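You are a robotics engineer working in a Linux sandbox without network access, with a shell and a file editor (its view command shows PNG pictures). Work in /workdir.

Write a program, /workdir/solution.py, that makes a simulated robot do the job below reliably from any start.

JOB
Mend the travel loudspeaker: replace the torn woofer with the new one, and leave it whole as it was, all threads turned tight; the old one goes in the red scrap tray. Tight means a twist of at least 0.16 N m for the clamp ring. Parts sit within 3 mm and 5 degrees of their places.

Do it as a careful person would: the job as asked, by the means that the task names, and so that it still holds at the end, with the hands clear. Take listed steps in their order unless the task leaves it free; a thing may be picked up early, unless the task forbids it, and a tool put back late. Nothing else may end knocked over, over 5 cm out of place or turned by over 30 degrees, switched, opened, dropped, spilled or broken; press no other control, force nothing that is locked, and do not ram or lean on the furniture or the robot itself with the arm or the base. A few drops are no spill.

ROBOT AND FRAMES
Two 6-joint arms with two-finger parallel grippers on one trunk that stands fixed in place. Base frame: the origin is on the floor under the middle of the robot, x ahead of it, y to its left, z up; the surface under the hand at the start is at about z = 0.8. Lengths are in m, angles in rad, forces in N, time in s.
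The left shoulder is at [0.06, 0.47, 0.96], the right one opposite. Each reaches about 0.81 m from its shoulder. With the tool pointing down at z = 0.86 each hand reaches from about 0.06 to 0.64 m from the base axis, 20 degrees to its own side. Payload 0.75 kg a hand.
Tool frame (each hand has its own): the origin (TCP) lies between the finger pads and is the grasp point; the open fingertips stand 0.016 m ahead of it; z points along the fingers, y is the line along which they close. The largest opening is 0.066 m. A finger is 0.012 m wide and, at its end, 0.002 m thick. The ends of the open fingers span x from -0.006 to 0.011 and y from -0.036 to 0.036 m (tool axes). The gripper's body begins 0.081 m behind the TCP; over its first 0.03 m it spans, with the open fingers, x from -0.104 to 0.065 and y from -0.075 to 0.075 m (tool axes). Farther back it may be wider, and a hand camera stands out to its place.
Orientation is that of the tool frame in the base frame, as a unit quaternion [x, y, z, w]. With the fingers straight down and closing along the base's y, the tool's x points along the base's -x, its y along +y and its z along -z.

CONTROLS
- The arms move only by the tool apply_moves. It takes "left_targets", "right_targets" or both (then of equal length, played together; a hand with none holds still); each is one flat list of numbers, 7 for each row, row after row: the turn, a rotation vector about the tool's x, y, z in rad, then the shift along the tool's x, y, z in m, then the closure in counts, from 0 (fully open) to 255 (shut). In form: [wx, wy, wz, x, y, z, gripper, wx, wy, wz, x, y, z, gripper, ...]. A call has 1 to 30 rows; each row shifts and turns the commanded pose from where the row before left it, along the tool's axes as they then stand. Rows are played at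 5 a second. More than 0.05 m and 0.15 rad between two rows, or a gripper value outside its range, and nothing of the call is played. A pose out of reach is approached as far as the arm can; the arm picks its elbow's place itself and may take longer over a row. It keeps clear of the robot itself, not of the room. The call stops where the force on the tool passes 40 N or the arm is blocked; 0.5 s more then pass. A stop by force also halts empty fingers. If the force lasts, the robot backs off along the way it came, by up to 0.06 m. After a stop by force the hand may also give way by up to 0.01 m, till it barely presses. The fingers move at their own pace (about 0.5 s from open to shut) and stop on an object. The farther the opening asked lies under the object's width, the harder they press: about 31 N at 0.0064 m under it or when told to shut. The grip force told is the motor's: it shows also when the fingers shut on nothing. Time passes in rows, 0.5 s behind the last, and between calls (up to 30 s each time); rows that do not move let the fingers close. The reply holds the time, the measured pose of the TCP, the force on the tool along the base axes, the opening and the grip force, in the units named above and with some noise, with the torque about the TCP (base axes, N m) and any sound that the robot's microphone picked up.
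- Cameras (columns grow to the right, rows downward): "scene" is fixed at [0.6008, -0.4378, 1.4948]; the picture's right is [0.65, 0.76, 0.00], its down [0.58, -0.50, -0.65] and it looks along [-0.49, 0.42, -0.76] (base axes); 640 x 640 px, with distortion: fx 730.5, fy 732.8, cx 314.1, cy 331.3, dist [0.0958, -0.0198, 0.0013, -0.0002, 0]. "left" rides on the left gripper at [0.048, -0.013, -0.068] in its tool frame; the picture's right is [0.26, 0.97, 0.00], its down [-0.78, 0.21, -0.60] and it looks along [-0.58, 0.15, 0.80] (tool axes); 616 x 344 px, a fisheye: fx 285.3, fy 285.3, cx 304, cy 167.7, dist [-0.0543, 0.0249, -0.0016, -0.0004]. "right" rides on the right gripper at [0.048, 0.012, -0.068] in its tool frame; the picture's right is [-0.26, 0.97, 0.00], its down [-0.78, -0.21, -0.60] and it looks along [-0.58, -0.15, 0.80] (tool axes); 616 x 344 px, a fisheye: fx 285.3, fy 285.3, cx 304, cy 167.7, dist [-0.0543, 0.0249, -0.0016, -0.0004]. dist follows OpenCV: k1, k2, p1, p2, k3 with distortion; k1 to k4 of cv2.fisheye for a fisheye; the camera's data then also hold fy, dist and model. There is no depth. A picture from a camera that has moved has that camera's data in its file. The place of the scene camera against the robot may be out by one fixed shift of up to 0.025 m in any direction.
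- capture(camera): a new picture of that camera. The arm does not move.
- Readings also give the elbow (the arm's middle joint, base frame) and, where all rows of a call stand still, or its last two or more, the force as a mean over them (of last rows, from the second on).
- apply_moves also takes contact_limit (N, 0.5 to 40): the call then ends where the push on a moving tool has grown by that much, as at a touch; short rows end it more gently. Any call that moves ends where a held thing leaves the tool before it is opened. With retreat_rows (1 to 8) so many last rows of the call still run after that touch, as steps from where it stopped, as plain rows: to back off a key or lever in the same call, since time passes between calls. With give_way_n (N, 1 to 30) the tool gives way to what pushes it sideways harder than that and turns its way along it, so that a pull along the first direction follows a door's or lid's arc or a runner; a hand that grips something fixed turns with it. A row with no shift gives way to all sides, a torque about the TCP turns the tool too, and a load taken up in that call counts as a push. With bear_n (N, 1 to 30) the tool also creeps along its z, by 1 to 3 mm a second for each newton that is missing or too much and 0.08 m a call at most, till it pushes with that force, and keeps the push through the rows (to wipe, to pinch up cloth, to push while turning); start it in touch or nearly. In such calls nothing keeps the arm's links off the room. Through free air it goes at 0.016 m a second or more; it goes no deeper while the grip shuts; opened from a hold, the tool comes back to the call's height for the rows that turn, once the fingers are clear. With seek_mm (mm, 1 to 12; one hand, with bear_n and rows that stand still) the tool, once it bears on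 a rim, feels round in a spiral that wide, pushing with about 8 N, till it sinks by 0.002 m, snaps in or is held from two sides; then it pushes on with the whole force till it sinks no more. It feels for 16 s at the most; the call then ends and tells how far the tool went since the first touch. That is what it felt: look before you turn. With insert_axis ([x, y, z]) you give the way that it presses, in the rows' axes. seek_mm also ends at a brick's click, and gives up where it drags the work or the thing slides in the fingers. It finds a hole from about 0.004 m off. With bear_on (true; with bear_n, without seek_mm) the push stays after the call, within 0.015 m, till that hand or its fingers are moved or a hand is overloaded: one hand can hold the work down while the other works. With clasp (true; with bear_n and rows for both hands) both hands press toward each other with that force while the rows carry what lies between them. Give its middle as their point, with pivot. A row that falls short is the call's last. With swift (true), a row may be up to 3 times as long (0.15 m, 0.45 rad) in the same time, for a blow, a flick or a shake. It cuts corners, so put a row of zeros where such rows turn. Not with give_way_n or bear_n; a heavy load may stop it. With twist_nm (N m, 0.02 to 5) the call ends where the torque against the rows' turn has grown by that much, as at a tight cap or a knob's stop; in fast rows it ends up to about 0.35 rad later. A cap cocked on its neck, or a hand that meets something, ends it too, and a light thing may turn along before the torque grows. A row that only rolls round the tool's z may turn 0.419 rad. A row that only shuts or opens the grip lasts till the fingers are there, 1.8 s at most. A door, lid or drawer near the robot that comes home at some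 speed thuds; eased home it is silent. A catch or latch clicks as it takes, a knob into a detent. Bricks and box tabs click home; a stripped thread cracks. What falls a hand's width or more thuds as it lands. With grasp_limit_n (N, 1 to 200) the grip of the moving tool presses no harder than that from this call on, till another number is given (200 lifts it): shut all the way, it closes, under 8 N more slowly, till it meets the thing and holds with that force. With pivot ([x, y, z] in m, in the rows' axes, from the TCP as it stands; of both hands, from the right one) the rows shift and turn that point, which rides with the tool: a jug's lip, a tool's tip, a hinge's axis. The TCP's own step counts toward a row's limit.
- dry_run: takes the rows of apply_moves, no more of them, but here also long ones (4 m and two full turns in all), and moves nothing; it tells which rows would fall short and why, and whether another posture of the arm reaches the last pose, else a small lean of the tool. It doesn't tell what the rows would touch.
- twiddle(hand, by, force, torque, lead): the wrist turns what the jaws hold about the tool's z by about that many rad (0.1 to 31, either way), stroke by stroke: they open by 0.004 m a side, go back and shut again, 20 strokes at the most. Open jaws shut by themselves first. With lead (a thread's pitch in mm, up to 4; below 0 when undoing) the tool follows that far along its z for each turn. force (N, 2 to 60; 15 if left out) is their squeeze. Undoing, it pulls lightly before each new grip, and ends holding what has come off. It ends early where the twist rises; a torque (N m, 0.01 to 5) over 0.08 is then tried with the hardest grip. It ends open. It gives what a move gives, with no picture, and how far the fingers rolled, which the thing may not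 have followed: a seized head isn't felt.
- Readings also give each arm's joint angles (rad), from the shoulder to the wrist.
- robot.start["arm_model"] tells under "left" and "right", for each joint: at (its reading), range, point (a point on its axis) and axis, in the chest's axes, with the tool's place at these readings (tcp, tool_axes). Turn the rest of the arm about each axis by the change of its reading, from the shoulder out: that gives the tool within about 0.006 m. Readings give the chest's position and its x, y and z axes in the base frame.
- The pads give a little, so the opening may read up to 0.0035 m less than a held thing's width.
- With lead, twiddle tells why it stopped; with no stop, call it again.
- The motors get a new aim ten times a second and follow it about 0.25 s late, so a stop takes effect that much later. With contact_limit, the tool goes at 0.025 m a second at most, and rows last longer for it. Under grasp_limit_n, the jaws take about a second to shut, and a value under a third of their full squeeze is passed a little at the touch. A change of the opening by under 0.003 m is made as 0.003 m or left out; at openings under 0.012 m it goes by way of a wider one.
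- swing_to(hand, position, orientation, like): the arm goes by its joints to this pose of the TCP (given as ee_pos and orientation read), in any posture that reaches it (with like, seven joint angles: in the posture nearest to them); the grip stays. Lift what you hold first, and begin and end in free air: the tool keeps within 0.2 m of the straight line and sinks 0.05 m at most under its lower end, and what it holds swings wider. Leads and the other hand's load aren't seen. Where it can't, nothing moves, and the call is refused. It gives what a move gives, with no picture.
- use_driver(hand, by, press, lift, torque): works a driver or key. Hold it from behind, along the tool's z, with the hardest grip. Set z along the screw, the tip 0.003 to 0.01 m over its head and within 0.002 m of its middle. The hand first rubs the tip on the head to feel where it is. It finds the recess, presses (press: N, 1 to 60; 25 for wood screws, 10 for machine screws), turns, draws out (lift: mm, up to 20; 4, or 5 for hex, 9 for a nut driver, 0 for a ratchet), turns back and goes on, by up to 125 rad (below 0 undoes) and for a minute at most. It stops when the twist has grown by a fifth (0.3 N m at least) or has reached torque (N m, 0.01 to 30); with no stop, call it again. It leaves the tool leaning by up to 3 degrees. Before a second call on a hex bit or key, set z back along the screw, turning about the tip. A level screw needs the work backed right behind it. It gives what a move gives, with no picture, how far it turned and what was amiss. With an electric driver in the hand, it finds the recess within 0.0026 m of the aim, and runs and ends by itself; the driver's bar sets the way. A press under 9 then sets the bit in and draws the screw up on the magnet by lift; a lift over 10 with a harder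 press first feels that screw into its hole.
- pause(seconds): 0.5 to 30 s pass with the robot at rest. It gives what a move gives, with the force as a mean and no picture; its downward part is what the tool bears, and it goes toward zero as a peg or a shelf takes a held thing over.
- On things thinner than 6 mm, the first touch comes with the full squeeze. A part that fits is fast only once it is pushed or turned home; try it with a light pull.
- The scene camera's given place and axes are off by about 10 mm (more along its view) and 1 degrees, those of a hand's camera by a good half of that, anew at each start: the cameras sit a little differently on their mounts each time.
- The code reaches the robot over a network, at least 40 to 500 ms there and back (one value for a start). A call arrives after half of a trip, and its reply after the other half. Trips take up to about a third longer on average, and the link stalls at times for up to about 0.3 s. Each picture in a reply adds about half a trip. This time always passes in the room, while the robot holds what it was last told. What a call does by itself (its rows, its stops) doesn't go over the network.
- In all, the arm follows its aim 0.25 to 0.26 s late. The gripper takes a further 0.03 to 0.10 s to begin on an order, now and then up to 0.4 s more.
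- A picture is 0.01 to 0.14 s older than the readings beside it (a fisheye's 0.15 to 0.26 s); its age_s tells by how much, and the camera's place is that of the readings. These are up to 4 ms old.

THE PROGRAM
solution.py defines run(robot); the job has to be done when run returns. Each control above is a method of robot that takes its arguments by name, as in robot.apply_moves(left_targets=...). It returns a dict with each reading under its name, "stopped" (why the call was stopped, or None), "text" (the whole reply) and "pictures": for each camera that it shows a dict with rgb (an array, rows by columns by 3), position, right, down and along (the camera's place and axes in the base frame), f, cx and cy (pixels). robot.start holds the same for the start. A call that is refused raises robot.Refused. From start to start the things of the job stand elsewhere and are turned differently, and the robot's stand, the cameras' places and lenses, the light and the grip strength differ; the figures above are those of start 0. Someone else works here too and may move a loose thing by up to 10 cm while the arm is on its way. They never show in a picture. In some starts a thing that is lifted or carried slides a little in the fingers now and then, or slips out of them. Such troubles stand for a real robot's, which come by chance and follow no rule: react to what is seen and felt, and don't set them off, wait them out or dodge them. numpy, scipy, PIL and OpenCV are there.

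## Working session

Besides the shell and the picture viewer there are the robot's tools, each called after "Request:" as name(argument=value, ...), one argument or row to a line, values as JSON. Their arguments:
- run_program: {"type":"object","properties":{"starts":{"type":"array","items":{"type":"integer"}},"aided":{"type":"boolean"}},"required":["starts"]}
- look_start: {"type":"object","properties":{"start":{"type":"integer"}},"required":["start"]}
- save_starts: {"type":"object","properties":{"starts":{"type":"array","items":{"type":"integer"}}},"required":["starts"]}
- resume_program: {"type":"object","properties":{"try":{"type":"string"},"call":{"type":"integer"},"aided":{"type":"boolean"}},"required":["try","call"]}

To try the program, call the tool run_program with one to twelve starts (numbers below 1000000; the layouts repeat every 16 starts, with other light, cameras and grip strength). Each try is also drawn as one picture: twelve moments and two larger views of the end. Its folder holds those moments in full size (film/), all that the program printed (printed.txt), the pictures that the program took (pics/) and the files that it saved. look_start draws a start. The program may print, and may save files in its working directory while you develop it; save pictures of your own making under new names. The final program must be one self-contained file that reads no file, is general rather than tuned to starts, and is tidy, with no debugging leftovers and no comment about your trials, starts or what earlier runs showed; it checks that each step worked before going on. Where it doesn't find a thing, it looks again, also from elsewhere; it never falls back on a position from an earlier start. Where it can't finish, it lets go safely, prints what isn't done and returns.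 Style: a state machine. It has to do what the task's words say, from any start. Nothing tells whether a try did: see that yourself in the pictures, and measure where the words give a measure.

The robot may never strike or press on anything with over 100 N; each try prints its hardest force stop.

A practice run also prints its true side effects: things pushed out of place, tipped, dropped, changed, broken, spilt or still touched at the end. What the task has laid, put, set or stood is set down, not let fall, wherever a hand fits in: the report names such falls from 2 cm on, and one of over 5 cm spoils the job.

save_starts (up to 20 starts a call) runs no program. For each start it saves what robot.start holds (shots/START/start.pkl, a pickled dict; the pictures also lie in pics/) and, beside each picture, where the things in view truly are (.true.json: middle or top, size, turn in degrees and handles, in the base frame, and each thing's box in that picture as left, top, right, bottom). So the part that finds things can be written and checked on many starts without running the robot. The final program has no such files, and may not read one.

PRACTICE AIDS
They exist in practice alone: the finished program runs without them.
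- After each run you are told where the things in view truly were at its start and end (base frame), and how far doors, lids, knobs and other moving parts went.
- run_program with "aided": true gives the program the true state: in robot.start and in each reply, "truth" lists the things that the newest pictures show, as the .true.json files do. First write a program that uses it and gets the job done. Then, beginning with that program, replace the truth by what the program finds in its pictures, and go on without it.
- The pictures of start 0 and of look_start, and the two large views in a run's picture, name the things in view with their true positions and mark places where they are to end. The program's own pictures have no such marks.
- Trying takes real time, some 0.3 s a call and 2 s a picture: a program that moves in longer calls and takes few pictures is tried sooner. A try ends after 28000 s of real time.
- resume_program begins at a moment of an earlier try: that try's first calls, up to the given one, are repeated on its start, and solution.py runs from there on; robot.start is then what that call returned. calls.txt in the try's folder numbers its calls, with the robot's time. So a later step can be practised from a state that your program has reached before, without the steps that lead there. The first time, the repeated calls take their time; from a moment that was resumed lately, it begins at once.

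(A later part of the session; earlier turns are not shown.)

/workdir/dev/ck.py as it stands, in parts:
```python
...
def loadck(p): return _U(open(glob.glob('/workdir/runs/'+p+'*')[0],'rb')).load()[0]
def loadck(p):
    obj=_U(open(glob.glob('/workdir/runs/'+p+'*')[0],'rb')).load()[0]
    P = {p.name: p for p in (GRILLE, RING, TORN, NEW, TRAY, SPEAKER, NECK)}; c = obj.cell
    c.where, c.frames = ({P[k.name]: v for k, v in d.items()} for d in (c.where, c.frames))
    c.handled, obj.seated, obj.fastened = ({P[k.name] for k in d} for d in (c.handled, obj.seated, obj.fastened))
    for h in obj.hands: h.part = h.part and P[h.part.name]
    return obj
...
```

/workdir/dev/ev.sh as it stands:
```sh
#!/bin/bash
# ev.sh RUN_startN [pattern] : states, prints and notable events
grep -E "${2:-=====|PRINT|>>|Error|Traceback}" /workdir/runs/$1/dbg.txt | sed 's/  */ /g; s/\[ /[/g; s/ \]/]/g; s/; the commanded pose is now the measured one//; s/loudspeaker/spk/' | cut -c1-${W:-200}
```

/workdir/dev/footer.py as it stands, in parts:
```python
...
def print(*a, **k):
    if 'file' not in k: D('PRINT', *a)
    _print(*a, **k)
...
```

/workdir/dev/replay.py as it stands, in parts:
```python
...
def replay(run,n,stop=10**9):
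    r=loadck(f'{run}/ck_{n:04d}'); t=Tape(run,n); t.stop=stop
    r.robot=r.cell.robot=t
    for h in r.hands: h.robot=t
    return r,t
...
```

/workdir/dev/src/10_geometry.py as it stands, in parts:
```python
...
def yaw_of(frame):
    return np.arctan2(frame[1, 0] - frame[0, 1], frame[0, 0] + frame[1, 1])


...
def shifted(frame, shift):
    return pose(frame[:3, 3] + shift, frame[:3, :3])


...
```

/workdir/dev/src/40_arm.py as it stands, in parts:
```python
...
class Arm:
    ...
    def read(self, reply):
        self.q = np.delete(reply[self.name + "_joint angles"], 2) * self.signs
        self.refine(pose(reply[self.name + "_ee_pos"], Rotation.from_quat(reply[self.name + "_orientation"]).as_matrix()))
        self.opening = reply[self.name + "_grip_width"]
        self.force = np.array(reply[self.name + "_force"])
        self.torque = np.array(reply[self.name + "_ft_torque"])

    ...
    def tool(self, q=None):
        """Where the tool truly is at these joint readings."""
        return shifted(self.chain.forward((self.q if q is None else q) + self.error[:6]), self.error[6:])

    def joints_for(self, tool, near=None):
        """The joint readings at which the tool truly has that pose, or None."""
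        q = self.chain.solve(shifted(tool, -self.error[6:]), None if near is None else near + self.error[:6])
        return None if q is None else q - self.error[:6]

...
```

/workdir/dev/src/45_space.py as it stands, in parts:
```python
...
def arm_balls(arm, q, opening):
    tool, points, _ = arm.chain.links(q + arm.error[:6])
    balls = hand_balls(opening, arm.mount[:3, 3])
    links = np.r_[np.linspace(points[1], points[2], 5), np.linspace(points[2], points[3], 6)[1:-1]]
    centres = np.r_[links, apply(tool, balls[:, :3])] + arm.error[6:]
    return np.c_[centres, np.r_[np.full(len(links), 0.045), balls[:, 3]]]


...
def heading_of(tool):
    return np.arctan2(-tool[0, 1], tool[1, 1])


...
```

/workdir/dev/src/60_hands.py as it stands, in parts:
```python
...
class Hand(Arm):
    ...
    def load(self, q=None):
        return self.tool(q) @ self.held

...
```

```bash
cd /workdir; grep -nE "push|PULL|learn|settle" runs/062_start13/dbg.txt | sed 's/  */ /g' | cut -c1-170 | sed -n 8,40p; cat dev/calls.py; cat dev/pic.py
```

```text
11:[22 p9 t56] learn right 141 0.95 miss [ 0. -0.2 -0.1 -0.2 0.3 0.1] rest [ 0.1 0. -0. -0.1 0.2 0.1] case [473.1 -66.7] -46.5 err [ 0.1 0.1 -0.5 -1.5 2. 4.1] [ 0.8 4.8 -
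12:[26 p9 t62] settle right 4 [-0.5 0.1 0.8 -0.1 0.2 0.1]
13:[34 p10 t73] learn right 118 0.98 miss [-0.1 0. 0.2 0. 0. 1.6] rest [-0. 0. 0.1 -0. 0. 0. ] case [464.9 -74.4] -44.5 err [ 0.1 0.1 -0.5 -1.5 2. 4.1] [ 0.8 4.7 -2.3]
14:[34 p10 t73] ===== PULL_GRILLE loudspeaker [488 -98 824] y-44 t0 | grille [466 -76 852] y-45 t0 | ring [466 -76 851] y-44 t0 | torn [466 -77 843] y-44 t0 | new [378 -4
15:[36 p11 t76] learn right 169 0.98 miss [ 0.3 -0.2 0.3 0. -0. -0.1] rest [ 0. -0.1 0.1 -0. 0. -0. ] case [464.8 -74.6] -44.5 err [ 0.2 0. -0.5 -1.5 2. 4.2] [ 0.8 4.7 -2
16:[41 p11 t84] settle right 4 [-0.4 0. 2.4 -0.2 -0.1 0.5]
17:[43 p11 t87] push right -22.0 F [-3.8 0.6 22.5] z 856.7
18:[45 p12 t93] learn left 59 0.87 miss [ 0.5 1.1 -0.9 -0.1 -0.1 -0.2] rest [ 0.1 0.2 -0.4 -0.1 -0.1 -0.1] case [464.9 -73.9] -44.6 err [-1.5 0.2 0.2 5.8 0.1 0.6] [-1.2 -
19:[47 p13 t95] learn left 49 0.83 miss [ 0.1 -0.1 -0.4 -0.3 -0. -0. ] rest [ 0.1 -0. -0.2 -0.2 -0. -0. ] case [465. -73.7] -44.6 err [-1.5 0.1 0.3 5.8 0.1 0.6] [-1.2 -5.
20:[55 p13 t105] settle left 8 [-0.2 0.9 -0. -0.2 0. 0.1]
21:[58 p13 t113] push left 5.0 F [ 3.6 -3.5 -4.4] z 864.0
22:[59 p13 t117] push left 7.0 F [ 2.8 -4.3 -11.4] z 864.5
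24:[60 p13 t122] push left 9.0 F [-1.8 3.9 -4.3] z 874.4
26:[72 p15 t145] settle left 5 [ 7.6 -8.4 32.3 -2.5 -2.6 -0.9]
30:[79 p16 t154] settle left 2 [ 1.7 -4.1 36.7 -0.2 -1.8 -1.8]
34:[86 p17 t167] settle left 2 [-1.2 -6.8 37.6 -2.1 -0.5 -1.2]
38:[93 p18 t177] settle left 2 [-0.7 -8.1 39. -2.2 0.4 0.9]
42:[101 p19 t192] settle left 2 [-1.6 -0.4 37.8 1.5 -1.5 -2.4]
46:[108 p20 t204] settle left 2 [ 2.1 -9.7 37.8 -2.8 -2. -0.7]
50:[115 p21 t215] settle left 2 [ 4.2 -3.1 38.5 -1.9 0.4 1.5]
53:[120 p21 t222] settle left 2 [ 3.8 -4.8 38.4 -2.5 -0.4 1. ]
# calls.py RUN from to [arm]: compact per-call readings
import sys,pickle,glob,numpy as np
np.set_printoptions(precision=1,suppress=True,linewidth=220)
d=glob.glob(f'/workdir/runs/{sys.argv[1]}*')[0]; LOG,V=pickle.load(open(d+'/log.pkl','rb'))
first=int(open(d+'/dbg.txt').readline().split()[0][1:]); off=first if first>2 else 0
a,b=int(sys.argv[2]),int(sys.argv[3]); last={}
for i,(m,k,r) in enumerate(LOG,1+off):
    if not a<=i<=b: continue
    if m=='capture':
        T={t['name']:t for t in r.get('truth') or [] if 'centre' in t}
        s=' | '.join(f"{n.split()[-1 if 'woofer' not in n else 0][:5]} {np.round(np.array(T[n]['centre'])*1e3).astype(int)} y{T[n]['yaw']:.0f} t{T[n]['tilt']}" for n in ('travel loudspeaker','round grille','clamp ring','torn woofer','new woofer') if n in T and (last.get(n)!=(T[n]['centre'],T[n]['yaw'])))
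        for n in T: last[n]=(T[n]['centre'],T[n].get('yaw'))
        print(i,'look',k['camera'][0],' '.join(s.split())); continue
    arm=sys.argv[4] if len(sys.argv)>4 else k.get('hand') or ('left' if 'left_targets' in k else 'right')
    rows=np.reshape(k.get(arm+'_targets',[]),(-1,7))
    o={x:y for x,y in k.items() if x in('twist_nm','grasp_limit_n')}
    s=f"{i} {m[:5]} {arm[0]} n{len(rows)} t{r['t']:.0f} p{np.array(r[arm+'_ee_pos'])*1e3} q5 {r[arm+'_joint angles'][6]:.2f} F{np.round(r[arm+'_force']).astype(int)} Tz{r[arm+'_ft_torque'][2]:.2f} w{r[arm+'_grip_width']*1e3:.1f} {o or ''} {(r['stopped'] or '')[:60]} {r.get('heard') or ''}"
    print(' '.join(s.split()))
# pic.py RUN p1 p2 ... : montage of hand pictures (by picture number), with the case fit drawn if -f
exec(open('/workdir/dev/lab.py').read())
args=[a for a in sys.argv[2:] if a[0]!='-']; V={v['pic']:v for v in load_run(sys.argv[1])}; ims=[]
for p in map(int,args):
    v=V[p]['view']; im=bgr(v)
    if '-f' in sys.argv:
        s=fit_outline(v,search_case(v,case_outline(RING),true_case(V[p]['truth']),0.01,0.01,0.1),case_outline(RING),spread(.01,.005,2,6))
        if s:
            c=case_outline(RING)(v,s.frame)[0]
            for u in v.pixels(apply(s.frame,c.points)): cv2.circle(im,tuple(np.round(u).astype(int).tolist()),1,(255,0,255),-1)
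            for u in edge_matches(v,s.frame,c,2.5)[2]: cv2.circle(im,tuple(np.round(u).astype(int).tolist()),1,(0,255,0),-1)
            print(p,s.support,round(s.share,2))
    cv2.putText(im,f'p{p}',(5,18),0,.6,(0,255,255),2); ims.append(im)
while len(ims)%2 and len(ims)>1: ims.append(0*ims[0])
cv2.imwrite('/tmp/m.png',np.vstack([np.hstack(ims[i:i+2]) for i in range(0,len(ims),2)]))
```

```bash
cd /workdir; python3 dev/calls.py 062_start13 55 72 left; python3 dev/pic.py 062_start13 13 14 15 16; for r in 062_start0 062_start2 062_start9 062_start10 062_start12 062_start14 062_start15; do echo $r $(grep -E "push (left|right) [0-9]|pop" runs/$r/dbg.txt | sed -E 's/.*push [a-z]+ ([0-9.]+) F .*z ([0-9.]+)/\1:\2/; s/.*pop.*/POP/'); done
```

```text
55 apply l n2 t105 p[467.7 -66.3 867.5] q5 0.22 F[-2 3 -1] Tz-0.05 w65.9
56 apply l n1 t107 p[465.4 -66.5 867. ] q5 0.22 F[-2 1 0] Tz-0.03 w57.6 {'grasp_limit_n': 4}
57 apply l n2 t108 p[465.6 -66.8 866.9] q5 0.22 F[0 0 6] Tz0.02 w56.9 {'grasp_limit_n': 200}
58 apply l n19 t113 p[465.4 -66.5 867.6] q5 0.22 F[ 4 -4 -4] Tz-0.05 w56.9
59 apply l n19 t117 p[465.4 -66.2 868. ] q5 0.22 F[ 3 -4 -11] Tz0.04 w56.9
60 apply l n19 t122 p[466.6 -66.9 877.8] q5 0.22 F[-2 4 -4] Tz-0.02 w56.9 pop
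61 apply l n7 t124 p[464.9 -64.6 890.6] q5 0.20 F[ 4 -5 -14] Tz0.00 w56.9
62 apply l n0 t126 p[463.8 -63.9 891.3] q5 0.20 F[-2 2 -5] Tz0.02 w56.9
63 apply l n0 t131 p[464. -64.2 892.4] q5 0.20 F[-1 1 -4] Tz-0.01 w56.9
64 apply l n0 t133 p[464. -64.2 892.6] q5 0.20 F[ 0 1 -4] Tz0.02 w56.9 {'grasp_limit_n': 200}
65 look l louds [487 -95 824] y-45 t0 | grill [467 -75 874] y-45 t20 | ring [465 -73 851] y-45 t0 | torn [465 -74 843] y-45 t0 | new [378 -41 812] y29 t0
66 apply l n16 t137 p[387. 49.7 864.4] q5 1.42 F[ 5 -9 3] Tz0.00 w56.9
67 look l louds [427 27 824] y-19 t0 | grill [397 38 855] y-3 t3 | ring [397 37 851] y-19 t0 | torn [397 37 844] y-22 t0 | new [369 -39 812] y37 t0
68 swing l n0 t139 p[386.8 49.8 864.4] q5 1.42 F[ 5 -7 2] Tz0.04 w56.9
69 apply l n12 t142 p[388.2 48.2 858. ] q5 1.47 F[-2 4 21] Tz0.00 w56.5
70 apply l n2 t143 p[388.2 48.1 857.8] q5 1.47 F[-1 -1 21] Tz0.06 w56.5
71 apply l n2 t144 p[388.2 48.4 857.2] q5 1.47 F[-1 -2 30] Tz-0.08 w56.5
72 apply l n2 t145 p[388.4 48.2 858.4] q5 1.47 F[-3 2 7] Tz0.01 w56.5 stopped in row 2 (left hand): the force on the tool passed i
062_start0 POP 5.0:866.7
062_start2 POP 5.0:864.5
062_start9 5.0:862.7 7.0:862.9 POP 9.0:869.1
062_start10 POP 5.0:864.5
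062_start12 POP 5.0:867.4
062_start14 5.0:860.8 7.0:861.2 POP 9.0:869.9
062_start15 POP 5.0:863.4
```

View /tmp/m.png

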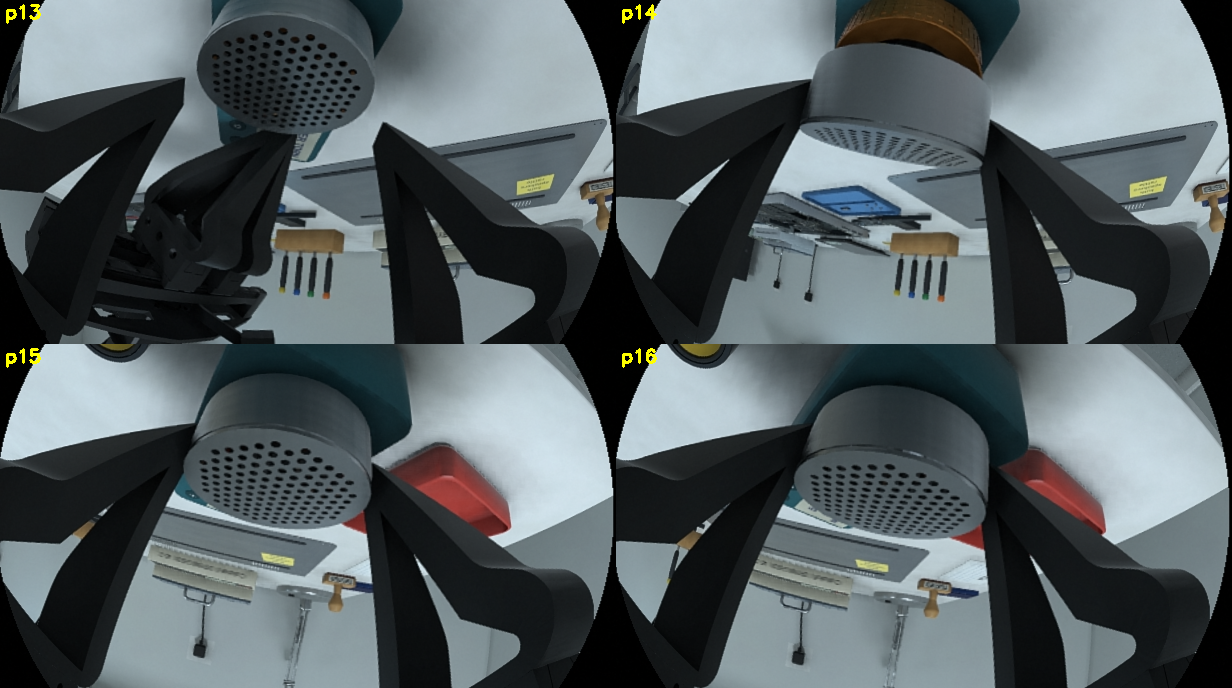

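```bash
cd /workdir; cat > /tmp/lifts.py <<'EOF'
import pickle,glob,re,numpy as np,os
np.set_printoptions(precision=1,suppress=True,linewidth=220)
for d in sorted(glob.glob('/workdir/runs/0[4-9]*')):
    if not os.path.exists(d+'/log.pkl'): continue
    LOG=pickle.load(open(d+'/log.pkl','rb'))[0]
    for i,(m,k,r) in enumerate(LOG):
        if 'pop' in str(r.get('heard')) and m=='apply_moves':
            arm='left' if 'left_targets' in k else 'right'
            j=i
            while j>0 and 'grasp_limit_n' not in LOG[j][1]: j-=1
            p0=np.array(LOG[j][2][arm+'_ee_pos']); 
            if i+1>=len(LOG) or LOG[i+1][0]!='apply_moves': continue
            t=next(({t['name']:t for t in x[2].get('truth') or []} for x in LOG[i:] if x[0]=='capture'),{}).get('round grille',{})
            print(os.path.basename(d),arm[0],'pop',(np.array(r[arm+'_ee_pos'])-p0)*1e3,'lift',(np.array(LOG[i+1][2][arm+'_ee_pos'])-p0)*1e3,np.round(LOG[i+1][2][arm+'_force']),'tilt',t.get('tilt'),'z',t.get('centre',[0,0,0])[2])
EOF
python3 /tmp/lifts.py
```

```text
043_start1 l pop [ 1.  -1.4  8.3] lift [-0.3  0.2 30.4] [-1.  0. -2.] tilt 8 z 0.884
043_start2 l pop [ 0.5 -1.4  4.7] lift [-1.3  2.6 25.9] [-0. -1. -3.] tilt 0 z 0.884
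043_start5 l pop [ 0.7 -1.6  7.9] lift [-0.7  0.6 29.8] [ 0.  1. -3.] tilt 0 z 0.889
049_start1 l pop [ 0.9 -2.   9.1] lift [ 0.   0.9 29.4] [-1. -0. -2.] tilt 8 z 0.884
049_start2 l pop [ 0.8 -1.6  4.3] lift [-1.2  2.1 26.7] [ 0. -0. -3.] tilt 0 z 0.884
050_start0 l pop [ 2.  -5.3 31.1] lift [ 0.1  0.  35.5] [-1.  1. -1.] tilt 0 z 0.854
050_start3 l pop [ 5.2 -4.8 18.4] lift [-2.7  1.3 25.3] [-0.  0. -3.] tilt 4 z 0.881
050_start4 l pop [ 0.6 -0.8  9.5] lift [-0.4  1.2 28.4] [ 0.  0. -2.] tilt 0 z 0.888
050_start5 l pop [ 0.7 -1.5 13.8] lift [-1.3  1.  30. ] [-1.  1. -3.] tilt 0 z 0.887
051_start11 l pop [ 0.8 -0.8  2. ] lift [-1.5  0.6 32. ] [-0. -1. -2.] tilt 0 z 0.888
051_start6 l pop [ 0.4 -1.1  5.5] lift [-0.7  0.9 25.8] [ 0.  0. -2.] tilt 1 z 0.883
051_start7 l pop [ 0.8 -1.2  8.1] lift [-0.6  1.1 28. ] [-0.  1. -2.] tilt 0 z 0.885
051_start8 l pop [ 1.  -0.9  9.3] lift [-0.5  1.  27.9] [ 0.  0. -2.] tilt 0 z 0.887
051_start9 l pop [ 1.3 -0.7  5.2] lift [ 0.4  0.8 39.2] [-0.  1. -2.] tilt 2 z 0.894
056_start0 l pop [ 0.5 -1.3  5.7] lift [-0.1  2.1 11.1] [  8. -15. -13.] tilt 3 z 0.866
056_start6 l pop [ 0.3 -1.2  5.6] lift [-1.   1.6 25.9] [ 0. -0. -2.] tilt 0 z 0.884
057_start0 l pop [ 0.6 -1.6  5.7] lift [ 1.1  1.9 24.2] [-1.  1. -3.] tilt 1 z 0.882
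057_start6 l pop [ 0.4 -1.8  6.6] lift [-0.8  1.4 26.1] [ 1. -1. -2.] tilt 1 z 0.886
057_start7 l pop [ 0.8 -1.5 14.1] lift [-0.3  1.4 28.7] [-0.  1. -3.] tilt 1 z 0.883
057_start8 l pop [ 1.3 -0.9 14.6] lift [-0.9  1.7 29.3] [ 1.  0. -2.] tilt 1 z 0.886
062_start0 l pop [ 0.  -1.3  7.6] lift [-1.1  2.8  8.8] [  7. -15. -12.] tilt 1 z 0.885
062_start10 l pop [-0.1 -1.6  4.1] lift [-0.9  1.2 26.8] [-0.  0. -3.] tilt 0 z 0.884
062_start12 l pop [ 0.  -0.6  3.1] lift [-1.3  0.9 29.3] [-1.  0. -2.] tilt 0 z 0.886
062_start13 l pop [ 1.  -0.1 10.9] lift [-0.7  2.2 23.7] [  4.  -5. -14.] tilt 20 z 0.874
062_start14 l pop [ 1.1 -1.3  9.3] lift [-1.   0.9 31.5] [ 0. -1. -2.] tilt 1 z 0.887
062_start15 l pop [ 0.2 -1.2  5.3] lift [-0.1  1.4 27. ] [-0.  1. -3.] tilt 0 z 0.885
062_start2 l pop [-0.1 -1.5  4.2] lift [-1.   1.7 26.1] [-1.  0. -2.] tilt 1 z 0.884
062_start9 l pop [-0.3 -1.9  6.4] lift [ 1.2  0.  30.7] [-0. -1. -2.] tilt 2 z 0.887
```

```bash
cd /workdir; W=200 dev/ev.sh 062_start0 | sed -n 1,8p; n=$(grep "heard: pop" runs/062_start0/dbg.txt | head -1 | sed -E 's/^\[([0-9]+) .*/\1/'); python3 dev/calls.py 062_start0 $((n-4)) $((n+6)) left;  python3 dev/calls.py 062_start0 $((n-4)) $((n+3)) right; ls runs/062_start0 | head -30; ls runs/062_start0/film
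```

```text
[2 p0 t2] ===== SEARCH spk [365 -234 824] y-85 t0 | grille [362 -203 852] y-85 t0 | ring [362 -203 851] y-85 t0 | torn [362 -203 843] y-85 t0 | new [265 -139 812] y-158 t0
[3 p1 t2] ===== CALIBRATE spk [365 -234 824] y-85 t0 | grille [362 -203 852] y-85 t0 | ring [362 -203 851] y-85 t0 | torn [362 -203 843] y-85 t0 | new [265 -139 812] y-158 t0
[19 p7 t49] ===== SLIDE spk [365 -234 824] y-85 t0 | grille [362 -203 852] y-85 t0 | ring [362 -203 851] y-85 t0 | torn [362 -203 843] y-85 t0 | new [265 -139 812] y-158 t0
[34 p10 t72] ===== PULL_GRILLE spk [356 -213 824] y-86 t0 | grille [354 -182 852] y-86 t0 | ring [354 -182 851] y-86 t0 | torn [354 -182 843] y-86 t0 | new [265 -139 812] y-158 t0
[58 p13 t115] >> apply_moves ['heard: pop']
[76 p15 t157] ===== UNSCREW spk [356 -212 824] y-85 t0 | grille [406 -83 810] y-150 t0 | ring [354 -181 851] y-85 t0 | torn [354 -181 843] y-85 t0 | new [265 -139 812] y-158 t0
[160 p27 t314] ===== SCRAP spk [357 -212 824] y-85 t0 | grille [406 -83 810] y-150 t0 | ring [272 -220 808] y-47 t0 | torn [354 -181 843] y-85 t0 | new [265 -139 812] y-158 t0
[183 p32 t348] ===== INSERT spk [357 -212 824] y-85 t0 | grille [406 -83 810] y-150 t0 | ring [272 -220 808] y-47 t0 | torn [319 5 816] y-61 t0 | new [265 -139 812] y-158 t0
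54 apply l n2 t106 p[ 340.9 -179.4 861. ] q5 -2.37 F[0 0 0] Tz0.10 w65.9
55 apply l n2 t107 p[ 340.9 -179.5 861.2] q5 -2.37 F[ 1 -1 0] Tz-0.06 w65.9
56 apply l n1 t109 p[ 338.1 -180.5 861.5] q5 -2.37 F[-1 0 0] Tz-0.08 w57.6 {'grasp_limit_n': 4}
57 apply l n2 t110 p[ 338.1 -180.5 861.5] q5 -2.38 F[-1 2 0] Tz0.01 w56.5 {'grasp_limit_n': 200}
58 apply l n19 t115 p[ 338.1 -181.8 869.1] q5 -2.37 F[-1 2 -2] Tz-0.03 w56.5 pop
59 apply l n7 t117 p[ 337. -177.7 870.3] q5 -2.44 F[ 7 -15 -12] Tz-0.15 w56.5
60 apply l n0 t119 p[ 338.3 -177.9 888.9] q5 -2.43 F[ 0 -1 -2] Tz-0.05 w56.5
61 apply l n0 t123 p[ 338.7 -178.9 893.1] q5 -2.43 F[ 0 1 -2] Tz-0.01 w56.5
62 apply l n0 t125 p[ 338.9 -179.1 894.2] q5 -2.43 F[ 0 0 -2] Tz-0.04 w56.5 {'grasp_limit_n': 200}
63 look l louds [ 356 -212 824] y-85 t0 | grill [ 356 -182 885] y-83 t1 | ring [ 354 -181 851] y-85 t0 | torn [ 354 -181 843] y-85 t0 | new [ 265 -139 812] y-158 t0
64 apply l n30 t132 p[ 378.9 -122. 875.1] q5 -0.79 F[ 0 0 -2] Tz0.00 w56.5
54 apply r n0 t106 p[ 373.9 -228.1 866.4] q5 0.82 F[-2 0 29] Tz-0.04 w0.0
55 apply r n0 t107 p[ 373.9 -228.1 866.4] q5 0.82 F[-4 0 29] Tz-0.01 w0.0
56 apply r n0 t109 p[ 373.9 -228.1 866.4] q5 0.82 F[-3 0 29] Tz0.00 w0.0 {'grasp_limit_n': 4}
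57 apply r n0 t110 p[ 373.9 -228.1 866.4] q5 0.82 F[-4 0 30] Tz-0.05 w0.0 {'grasp_limit_n': 200}
58 apply r n0 t115 p[ 373.9 -228.2 866.4] q5 0.82 F[-4 0 30] Tz0.01 w0.0 pop
59 apply r n0 t117 p[ 373.7 -227.8 866.6] q5 0.82 F[-4 -1 32] Tz-0.01 w0.0
60 apply r n9 t119 p[ 373.6 -228.2 895.4] q5 0.85 F[ 0 0 -1] Tz-0.04 w0.0
61 apply r n16 t123 p[ 349.8 -468.9 1046.5] q5 0.85 F[2 1 2] Tz0.01 w0.0
calls.txt
ck_0002_SEARCH.pkl
ck_0003_CALIBRATE.pkl
ck_0019_SLIDE.pkl
ck_0034_PULL_GRILLE.pkl
ck_0076_UNSCREW.pkl
ck_0160_SCRAP.pkl
ck_0183_INSERT.pkl
ck_0189_INSERT.pkl
ck_0221_SEAT_RING.pkl
ck_0256_SEARCH.pkl
ck_0262_TIGHTEN.pkl
ck_0356_TIGHTEN.pkl
ck_0406_TIGHTEN.pkl
ck_0451_TIGHTEN.pkl
ck_0501_TIGHTEN.pkl
ck_0551_TIGHTEN.pkl
dbg.txt
film
film.png
log.pkl
pics
printed.txt
solution.py
00_0s.png
01_45s.png
02_72s.png
03_115s.png
04_151s.png
05_224s.png
06_290s.png
07_404s.png
08_502s.png
09_693s.png
10_810s.png
11_899s.png
```

View /workdir/runs/062_start0/film/03_115s.png

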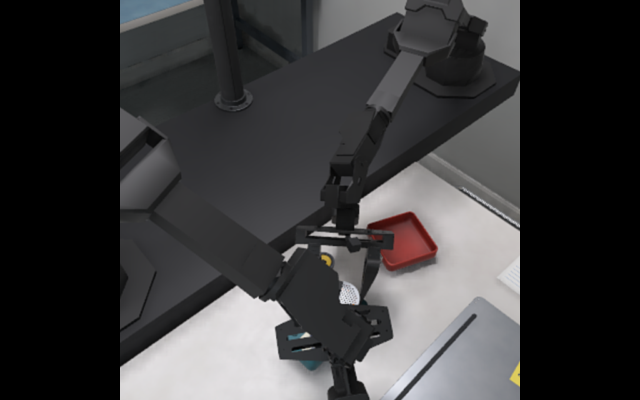

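```bash
cd /workdir; cat dev/ck.py; cat dev/replay.py; cat runs/062_start0/printed.txt | tail -12
```

```text
# loadck(path) -> Repair object of a checkpoint (offline)
exec(open('/workdir/dev/bench.py').read())
class _U(pickle.Unpickler):
    def persistent_load(s,k): return None if k=='robot' else globals()[k]
def loadck(p): return _U(open(glob.glob('/workdir/runs/'+p+'*')[0],'rb')).load()[0]
def loadck(p):
    obj=_U(open(glob.glob('/workdir/runs/'+p+'*')[0],'rb')).load()[0]
    P = {p.name: p for p in (GRILLE, RING, TORN, NEW, TRAY, SPEAKER, NECK)}; c = obj.cell
    c.where, c.frames = ({P[k.name]: v for k, v in d.items()} for d in (c.where, c.frames))
    c.handled, obj.seated, obj.fastened = ({P[k.name] for k in d} for d in (c.handled, obj.seated, obj.fastened))
    for h in obj.hands: h.part = h.part and P[h.part.name]
    return obj
def ang(s):
    t=s.tool; h=heading_of(t); l=np.arctan2(t[:2,2]@[np.cos(h),np.sin(h)],-t[2,2])
    return f"{s.hand.name[0]} h{np.degrees(h):.0f} l{np.degrees(l):.0f} c{s.cost:.2f}"
# replay(run, ck): a Repair whose robot gives back the logged replies from that checkpoint on
exec(open('/workdir/dev/bench.py').read())
exec(open('/workdir/dev/ck.py').read().split('\n',1)[1].replace("exec(open('/workdir/dev/lab.py').read())","").replace("exec(open('/workdir/dev/bench.py').read())",""))
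class Done(BaseException): pass
class Tape:
    class Refused(Exception): pass
    def __init__(s,run,n):
        d=glob.glob(f'/workdir/runs/{run}*')[0]; s.LOG,_=pickle.load(open(d+'/log.pkl','rb'))
        first=int(open(d+'/dbg.txt').readline().split()[0][1:]); s.off=first if first>2 else 0; s.n=n; s.stop=10**9
        caps=[i for i,(m,k,r) in enumerate(s.LOG) if m=='capture']
        files=sorted(glob.glob(d+'/pics/*.png'),key=lambda f:(int(os.path.basename(f).split('_')[0]),f))[-len(caps):]
        s.files=dict(zip(caps,files)); s.truth={}
    def __getattr__(s,m):
        def call(**k):
            i=s.n-s.off
            if s.n>=s.stop or i>=len(s.LOG): raise Done
            mm,kk,r=s.LOG[i]; s.n+=1
            if mm!=m: print('diverged',s.n,m,mm); raise Done
            if m=='capture':
                r=dict(r); c=kk['camera']; r['pictures']={c:dict(r['pictures'][c],rgb=cv2.imread(s.files[i])[...,::-1])}
                s.truth={t['name']:t for t in r.get('truth') or [] if 'centre' in t}
            return r
        return call
def replay(run,n,stop=10**9):
    r=loadck(f'{run}/ck_{n:04d}'); t=Tape(run,n); t.stop=stop
    r.robot=r.cell.robot=t
    for h in r.hands: h.robot=t
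    return r,t
def go(r):
    try:
        while True: r.step(r.due()[0])
    except Done: pass
put the new woofer in: the new woofer stands elsewhere than planned for
set the clamp ring on its thread: the right arm was stopped in row 1 (right hand): the force on the tool passed its limit at 40 N (the readings are from after the stop)
turn the clamp ring tight: the clamp ring does not sit right
turn the clamp ring tight: the clamp ring does not sit right
turn the clamp ring tight: the clamp ring does not sit right
turn the clamp ring tight: the clamp ring does not sit right
turn the clamp ring tight: the clamp ring does not sit right
turn the clamp ring tight: the clamp ring does not sit right
Not done: turn the clamp ring tight; set the grille on; press the grille home; check the work.
```

```bash
cd /workdir; cat > /tmp/b35.py <<'EOF'
exec(open('/workdir/dev/replay.py').read())
for run,ck in (('062_start0',34),('062_start13',34),('062_start14',None),('062_start15',None),('062_start2',None),('062_start9',None),('062_start10',None),('062_start12',None)):
    txt=open(f'/workdir/runs/{run}/dbg.txt').read()
    import re
    ck=int(re.findall(r'\[(\d+) .*===== PULL',txt)[0]); n=int(re.findall(r'\[(\d+) .*heard: pop',txt)[0])
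    r=loadck(f'{run}/ck_{ck:04d}'); LOG=pickle.load(open(f'/workdir/runs/{run}/log.pkl','rb'))[0]
    j=n-1
    while 'grasp_limit_n' not in LOG[j][1]: j-=1
    for h in r.hands: h.read(LOG[j][2])
    P=max(r.hands,key=lambda h:h.opening); H=P.other
    out=[]
    for dz in (0,.009,.02,.032,.05):
        a=arm_balls(P,P.joints_for(shifted(P.tool(),Z*dz),P.q),P.opening); b=arm_balls(H,H.q,0.)
        G=np.linalg.norm(a[:,None,:3]-b[None,:,:3],axis=2)-a[:,None,3]-b[None,:,3]; out.append(f"{G.min()*1e3:.0f}{tuple(map(int,np.unravel_index(G.argmin(),G.shape)))}")
    f=lambda t:(round(np.degrees(heading_of(t))),round(np.degrees(np.arctan2(t[:2,2]@[np.cos(heading_of(t)),np.sin(heading_of(t))],-t[2,2]))))
    print(run,P.name,'puller',f(P.tool()),'holder',f(H.tool()),'case',round(np.degrees(yaw_of(r.cell.case))),out)
EOF
python3 /tmp/b35.py
```

```text
062_start0 left puller (135, -45) holder (-30, -30) case -85 ['26(23, 23)', '27(15, 15)', '30(15, 15)', '34(15, 15)', '38(21, 15)']
062_start13 left puller (-45, 30) holder (-104, -29) case -45 ['24(14, 15)', '25(16, 9)', '22(16, 9)', '21(16, 9)', '21(18, 9)']
062_start14 left puller (91, -30) holder (-150, -31) case -137 ['27(23, 22)', '27(23, 20)', '28(23, 20)', '28(23, 18)', '30(23, 16)']
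062_start15 left puller (105, -46) holder (-120, -15) case -104 ['22(23, 20)', '20(23, 18)', '15(23, 18)', '13(23, 18)', '5(23, 16)']
062_start2 left puller (134, -30) holder (-45, -30) case -90 ['22(15, 15)', '23(15, 15)', '27(15, 15)', '29(17, 15)', '26(19, 15)']
062_start9 left puller (-120, 15) holder (-90, -44) case -94 ['18(14, 15)', '24(14, 15)', '31(17, 15)', '30(17, 15)', '31(17, 15)']
062_start10 left puller (135, -30) holder (-59, -30) case -97 ['23(15, 15)', '25(23, 23)', '29(23, 21)', '31(17, 15)', '27(19, 15)']
062_start12 left puller (-120, 15) holder (-75, -45) case -84 ['20(23, 23)', '21(17, 15)', '19(17, 15)', '19(17, 15)', '22(17, 15)']
```

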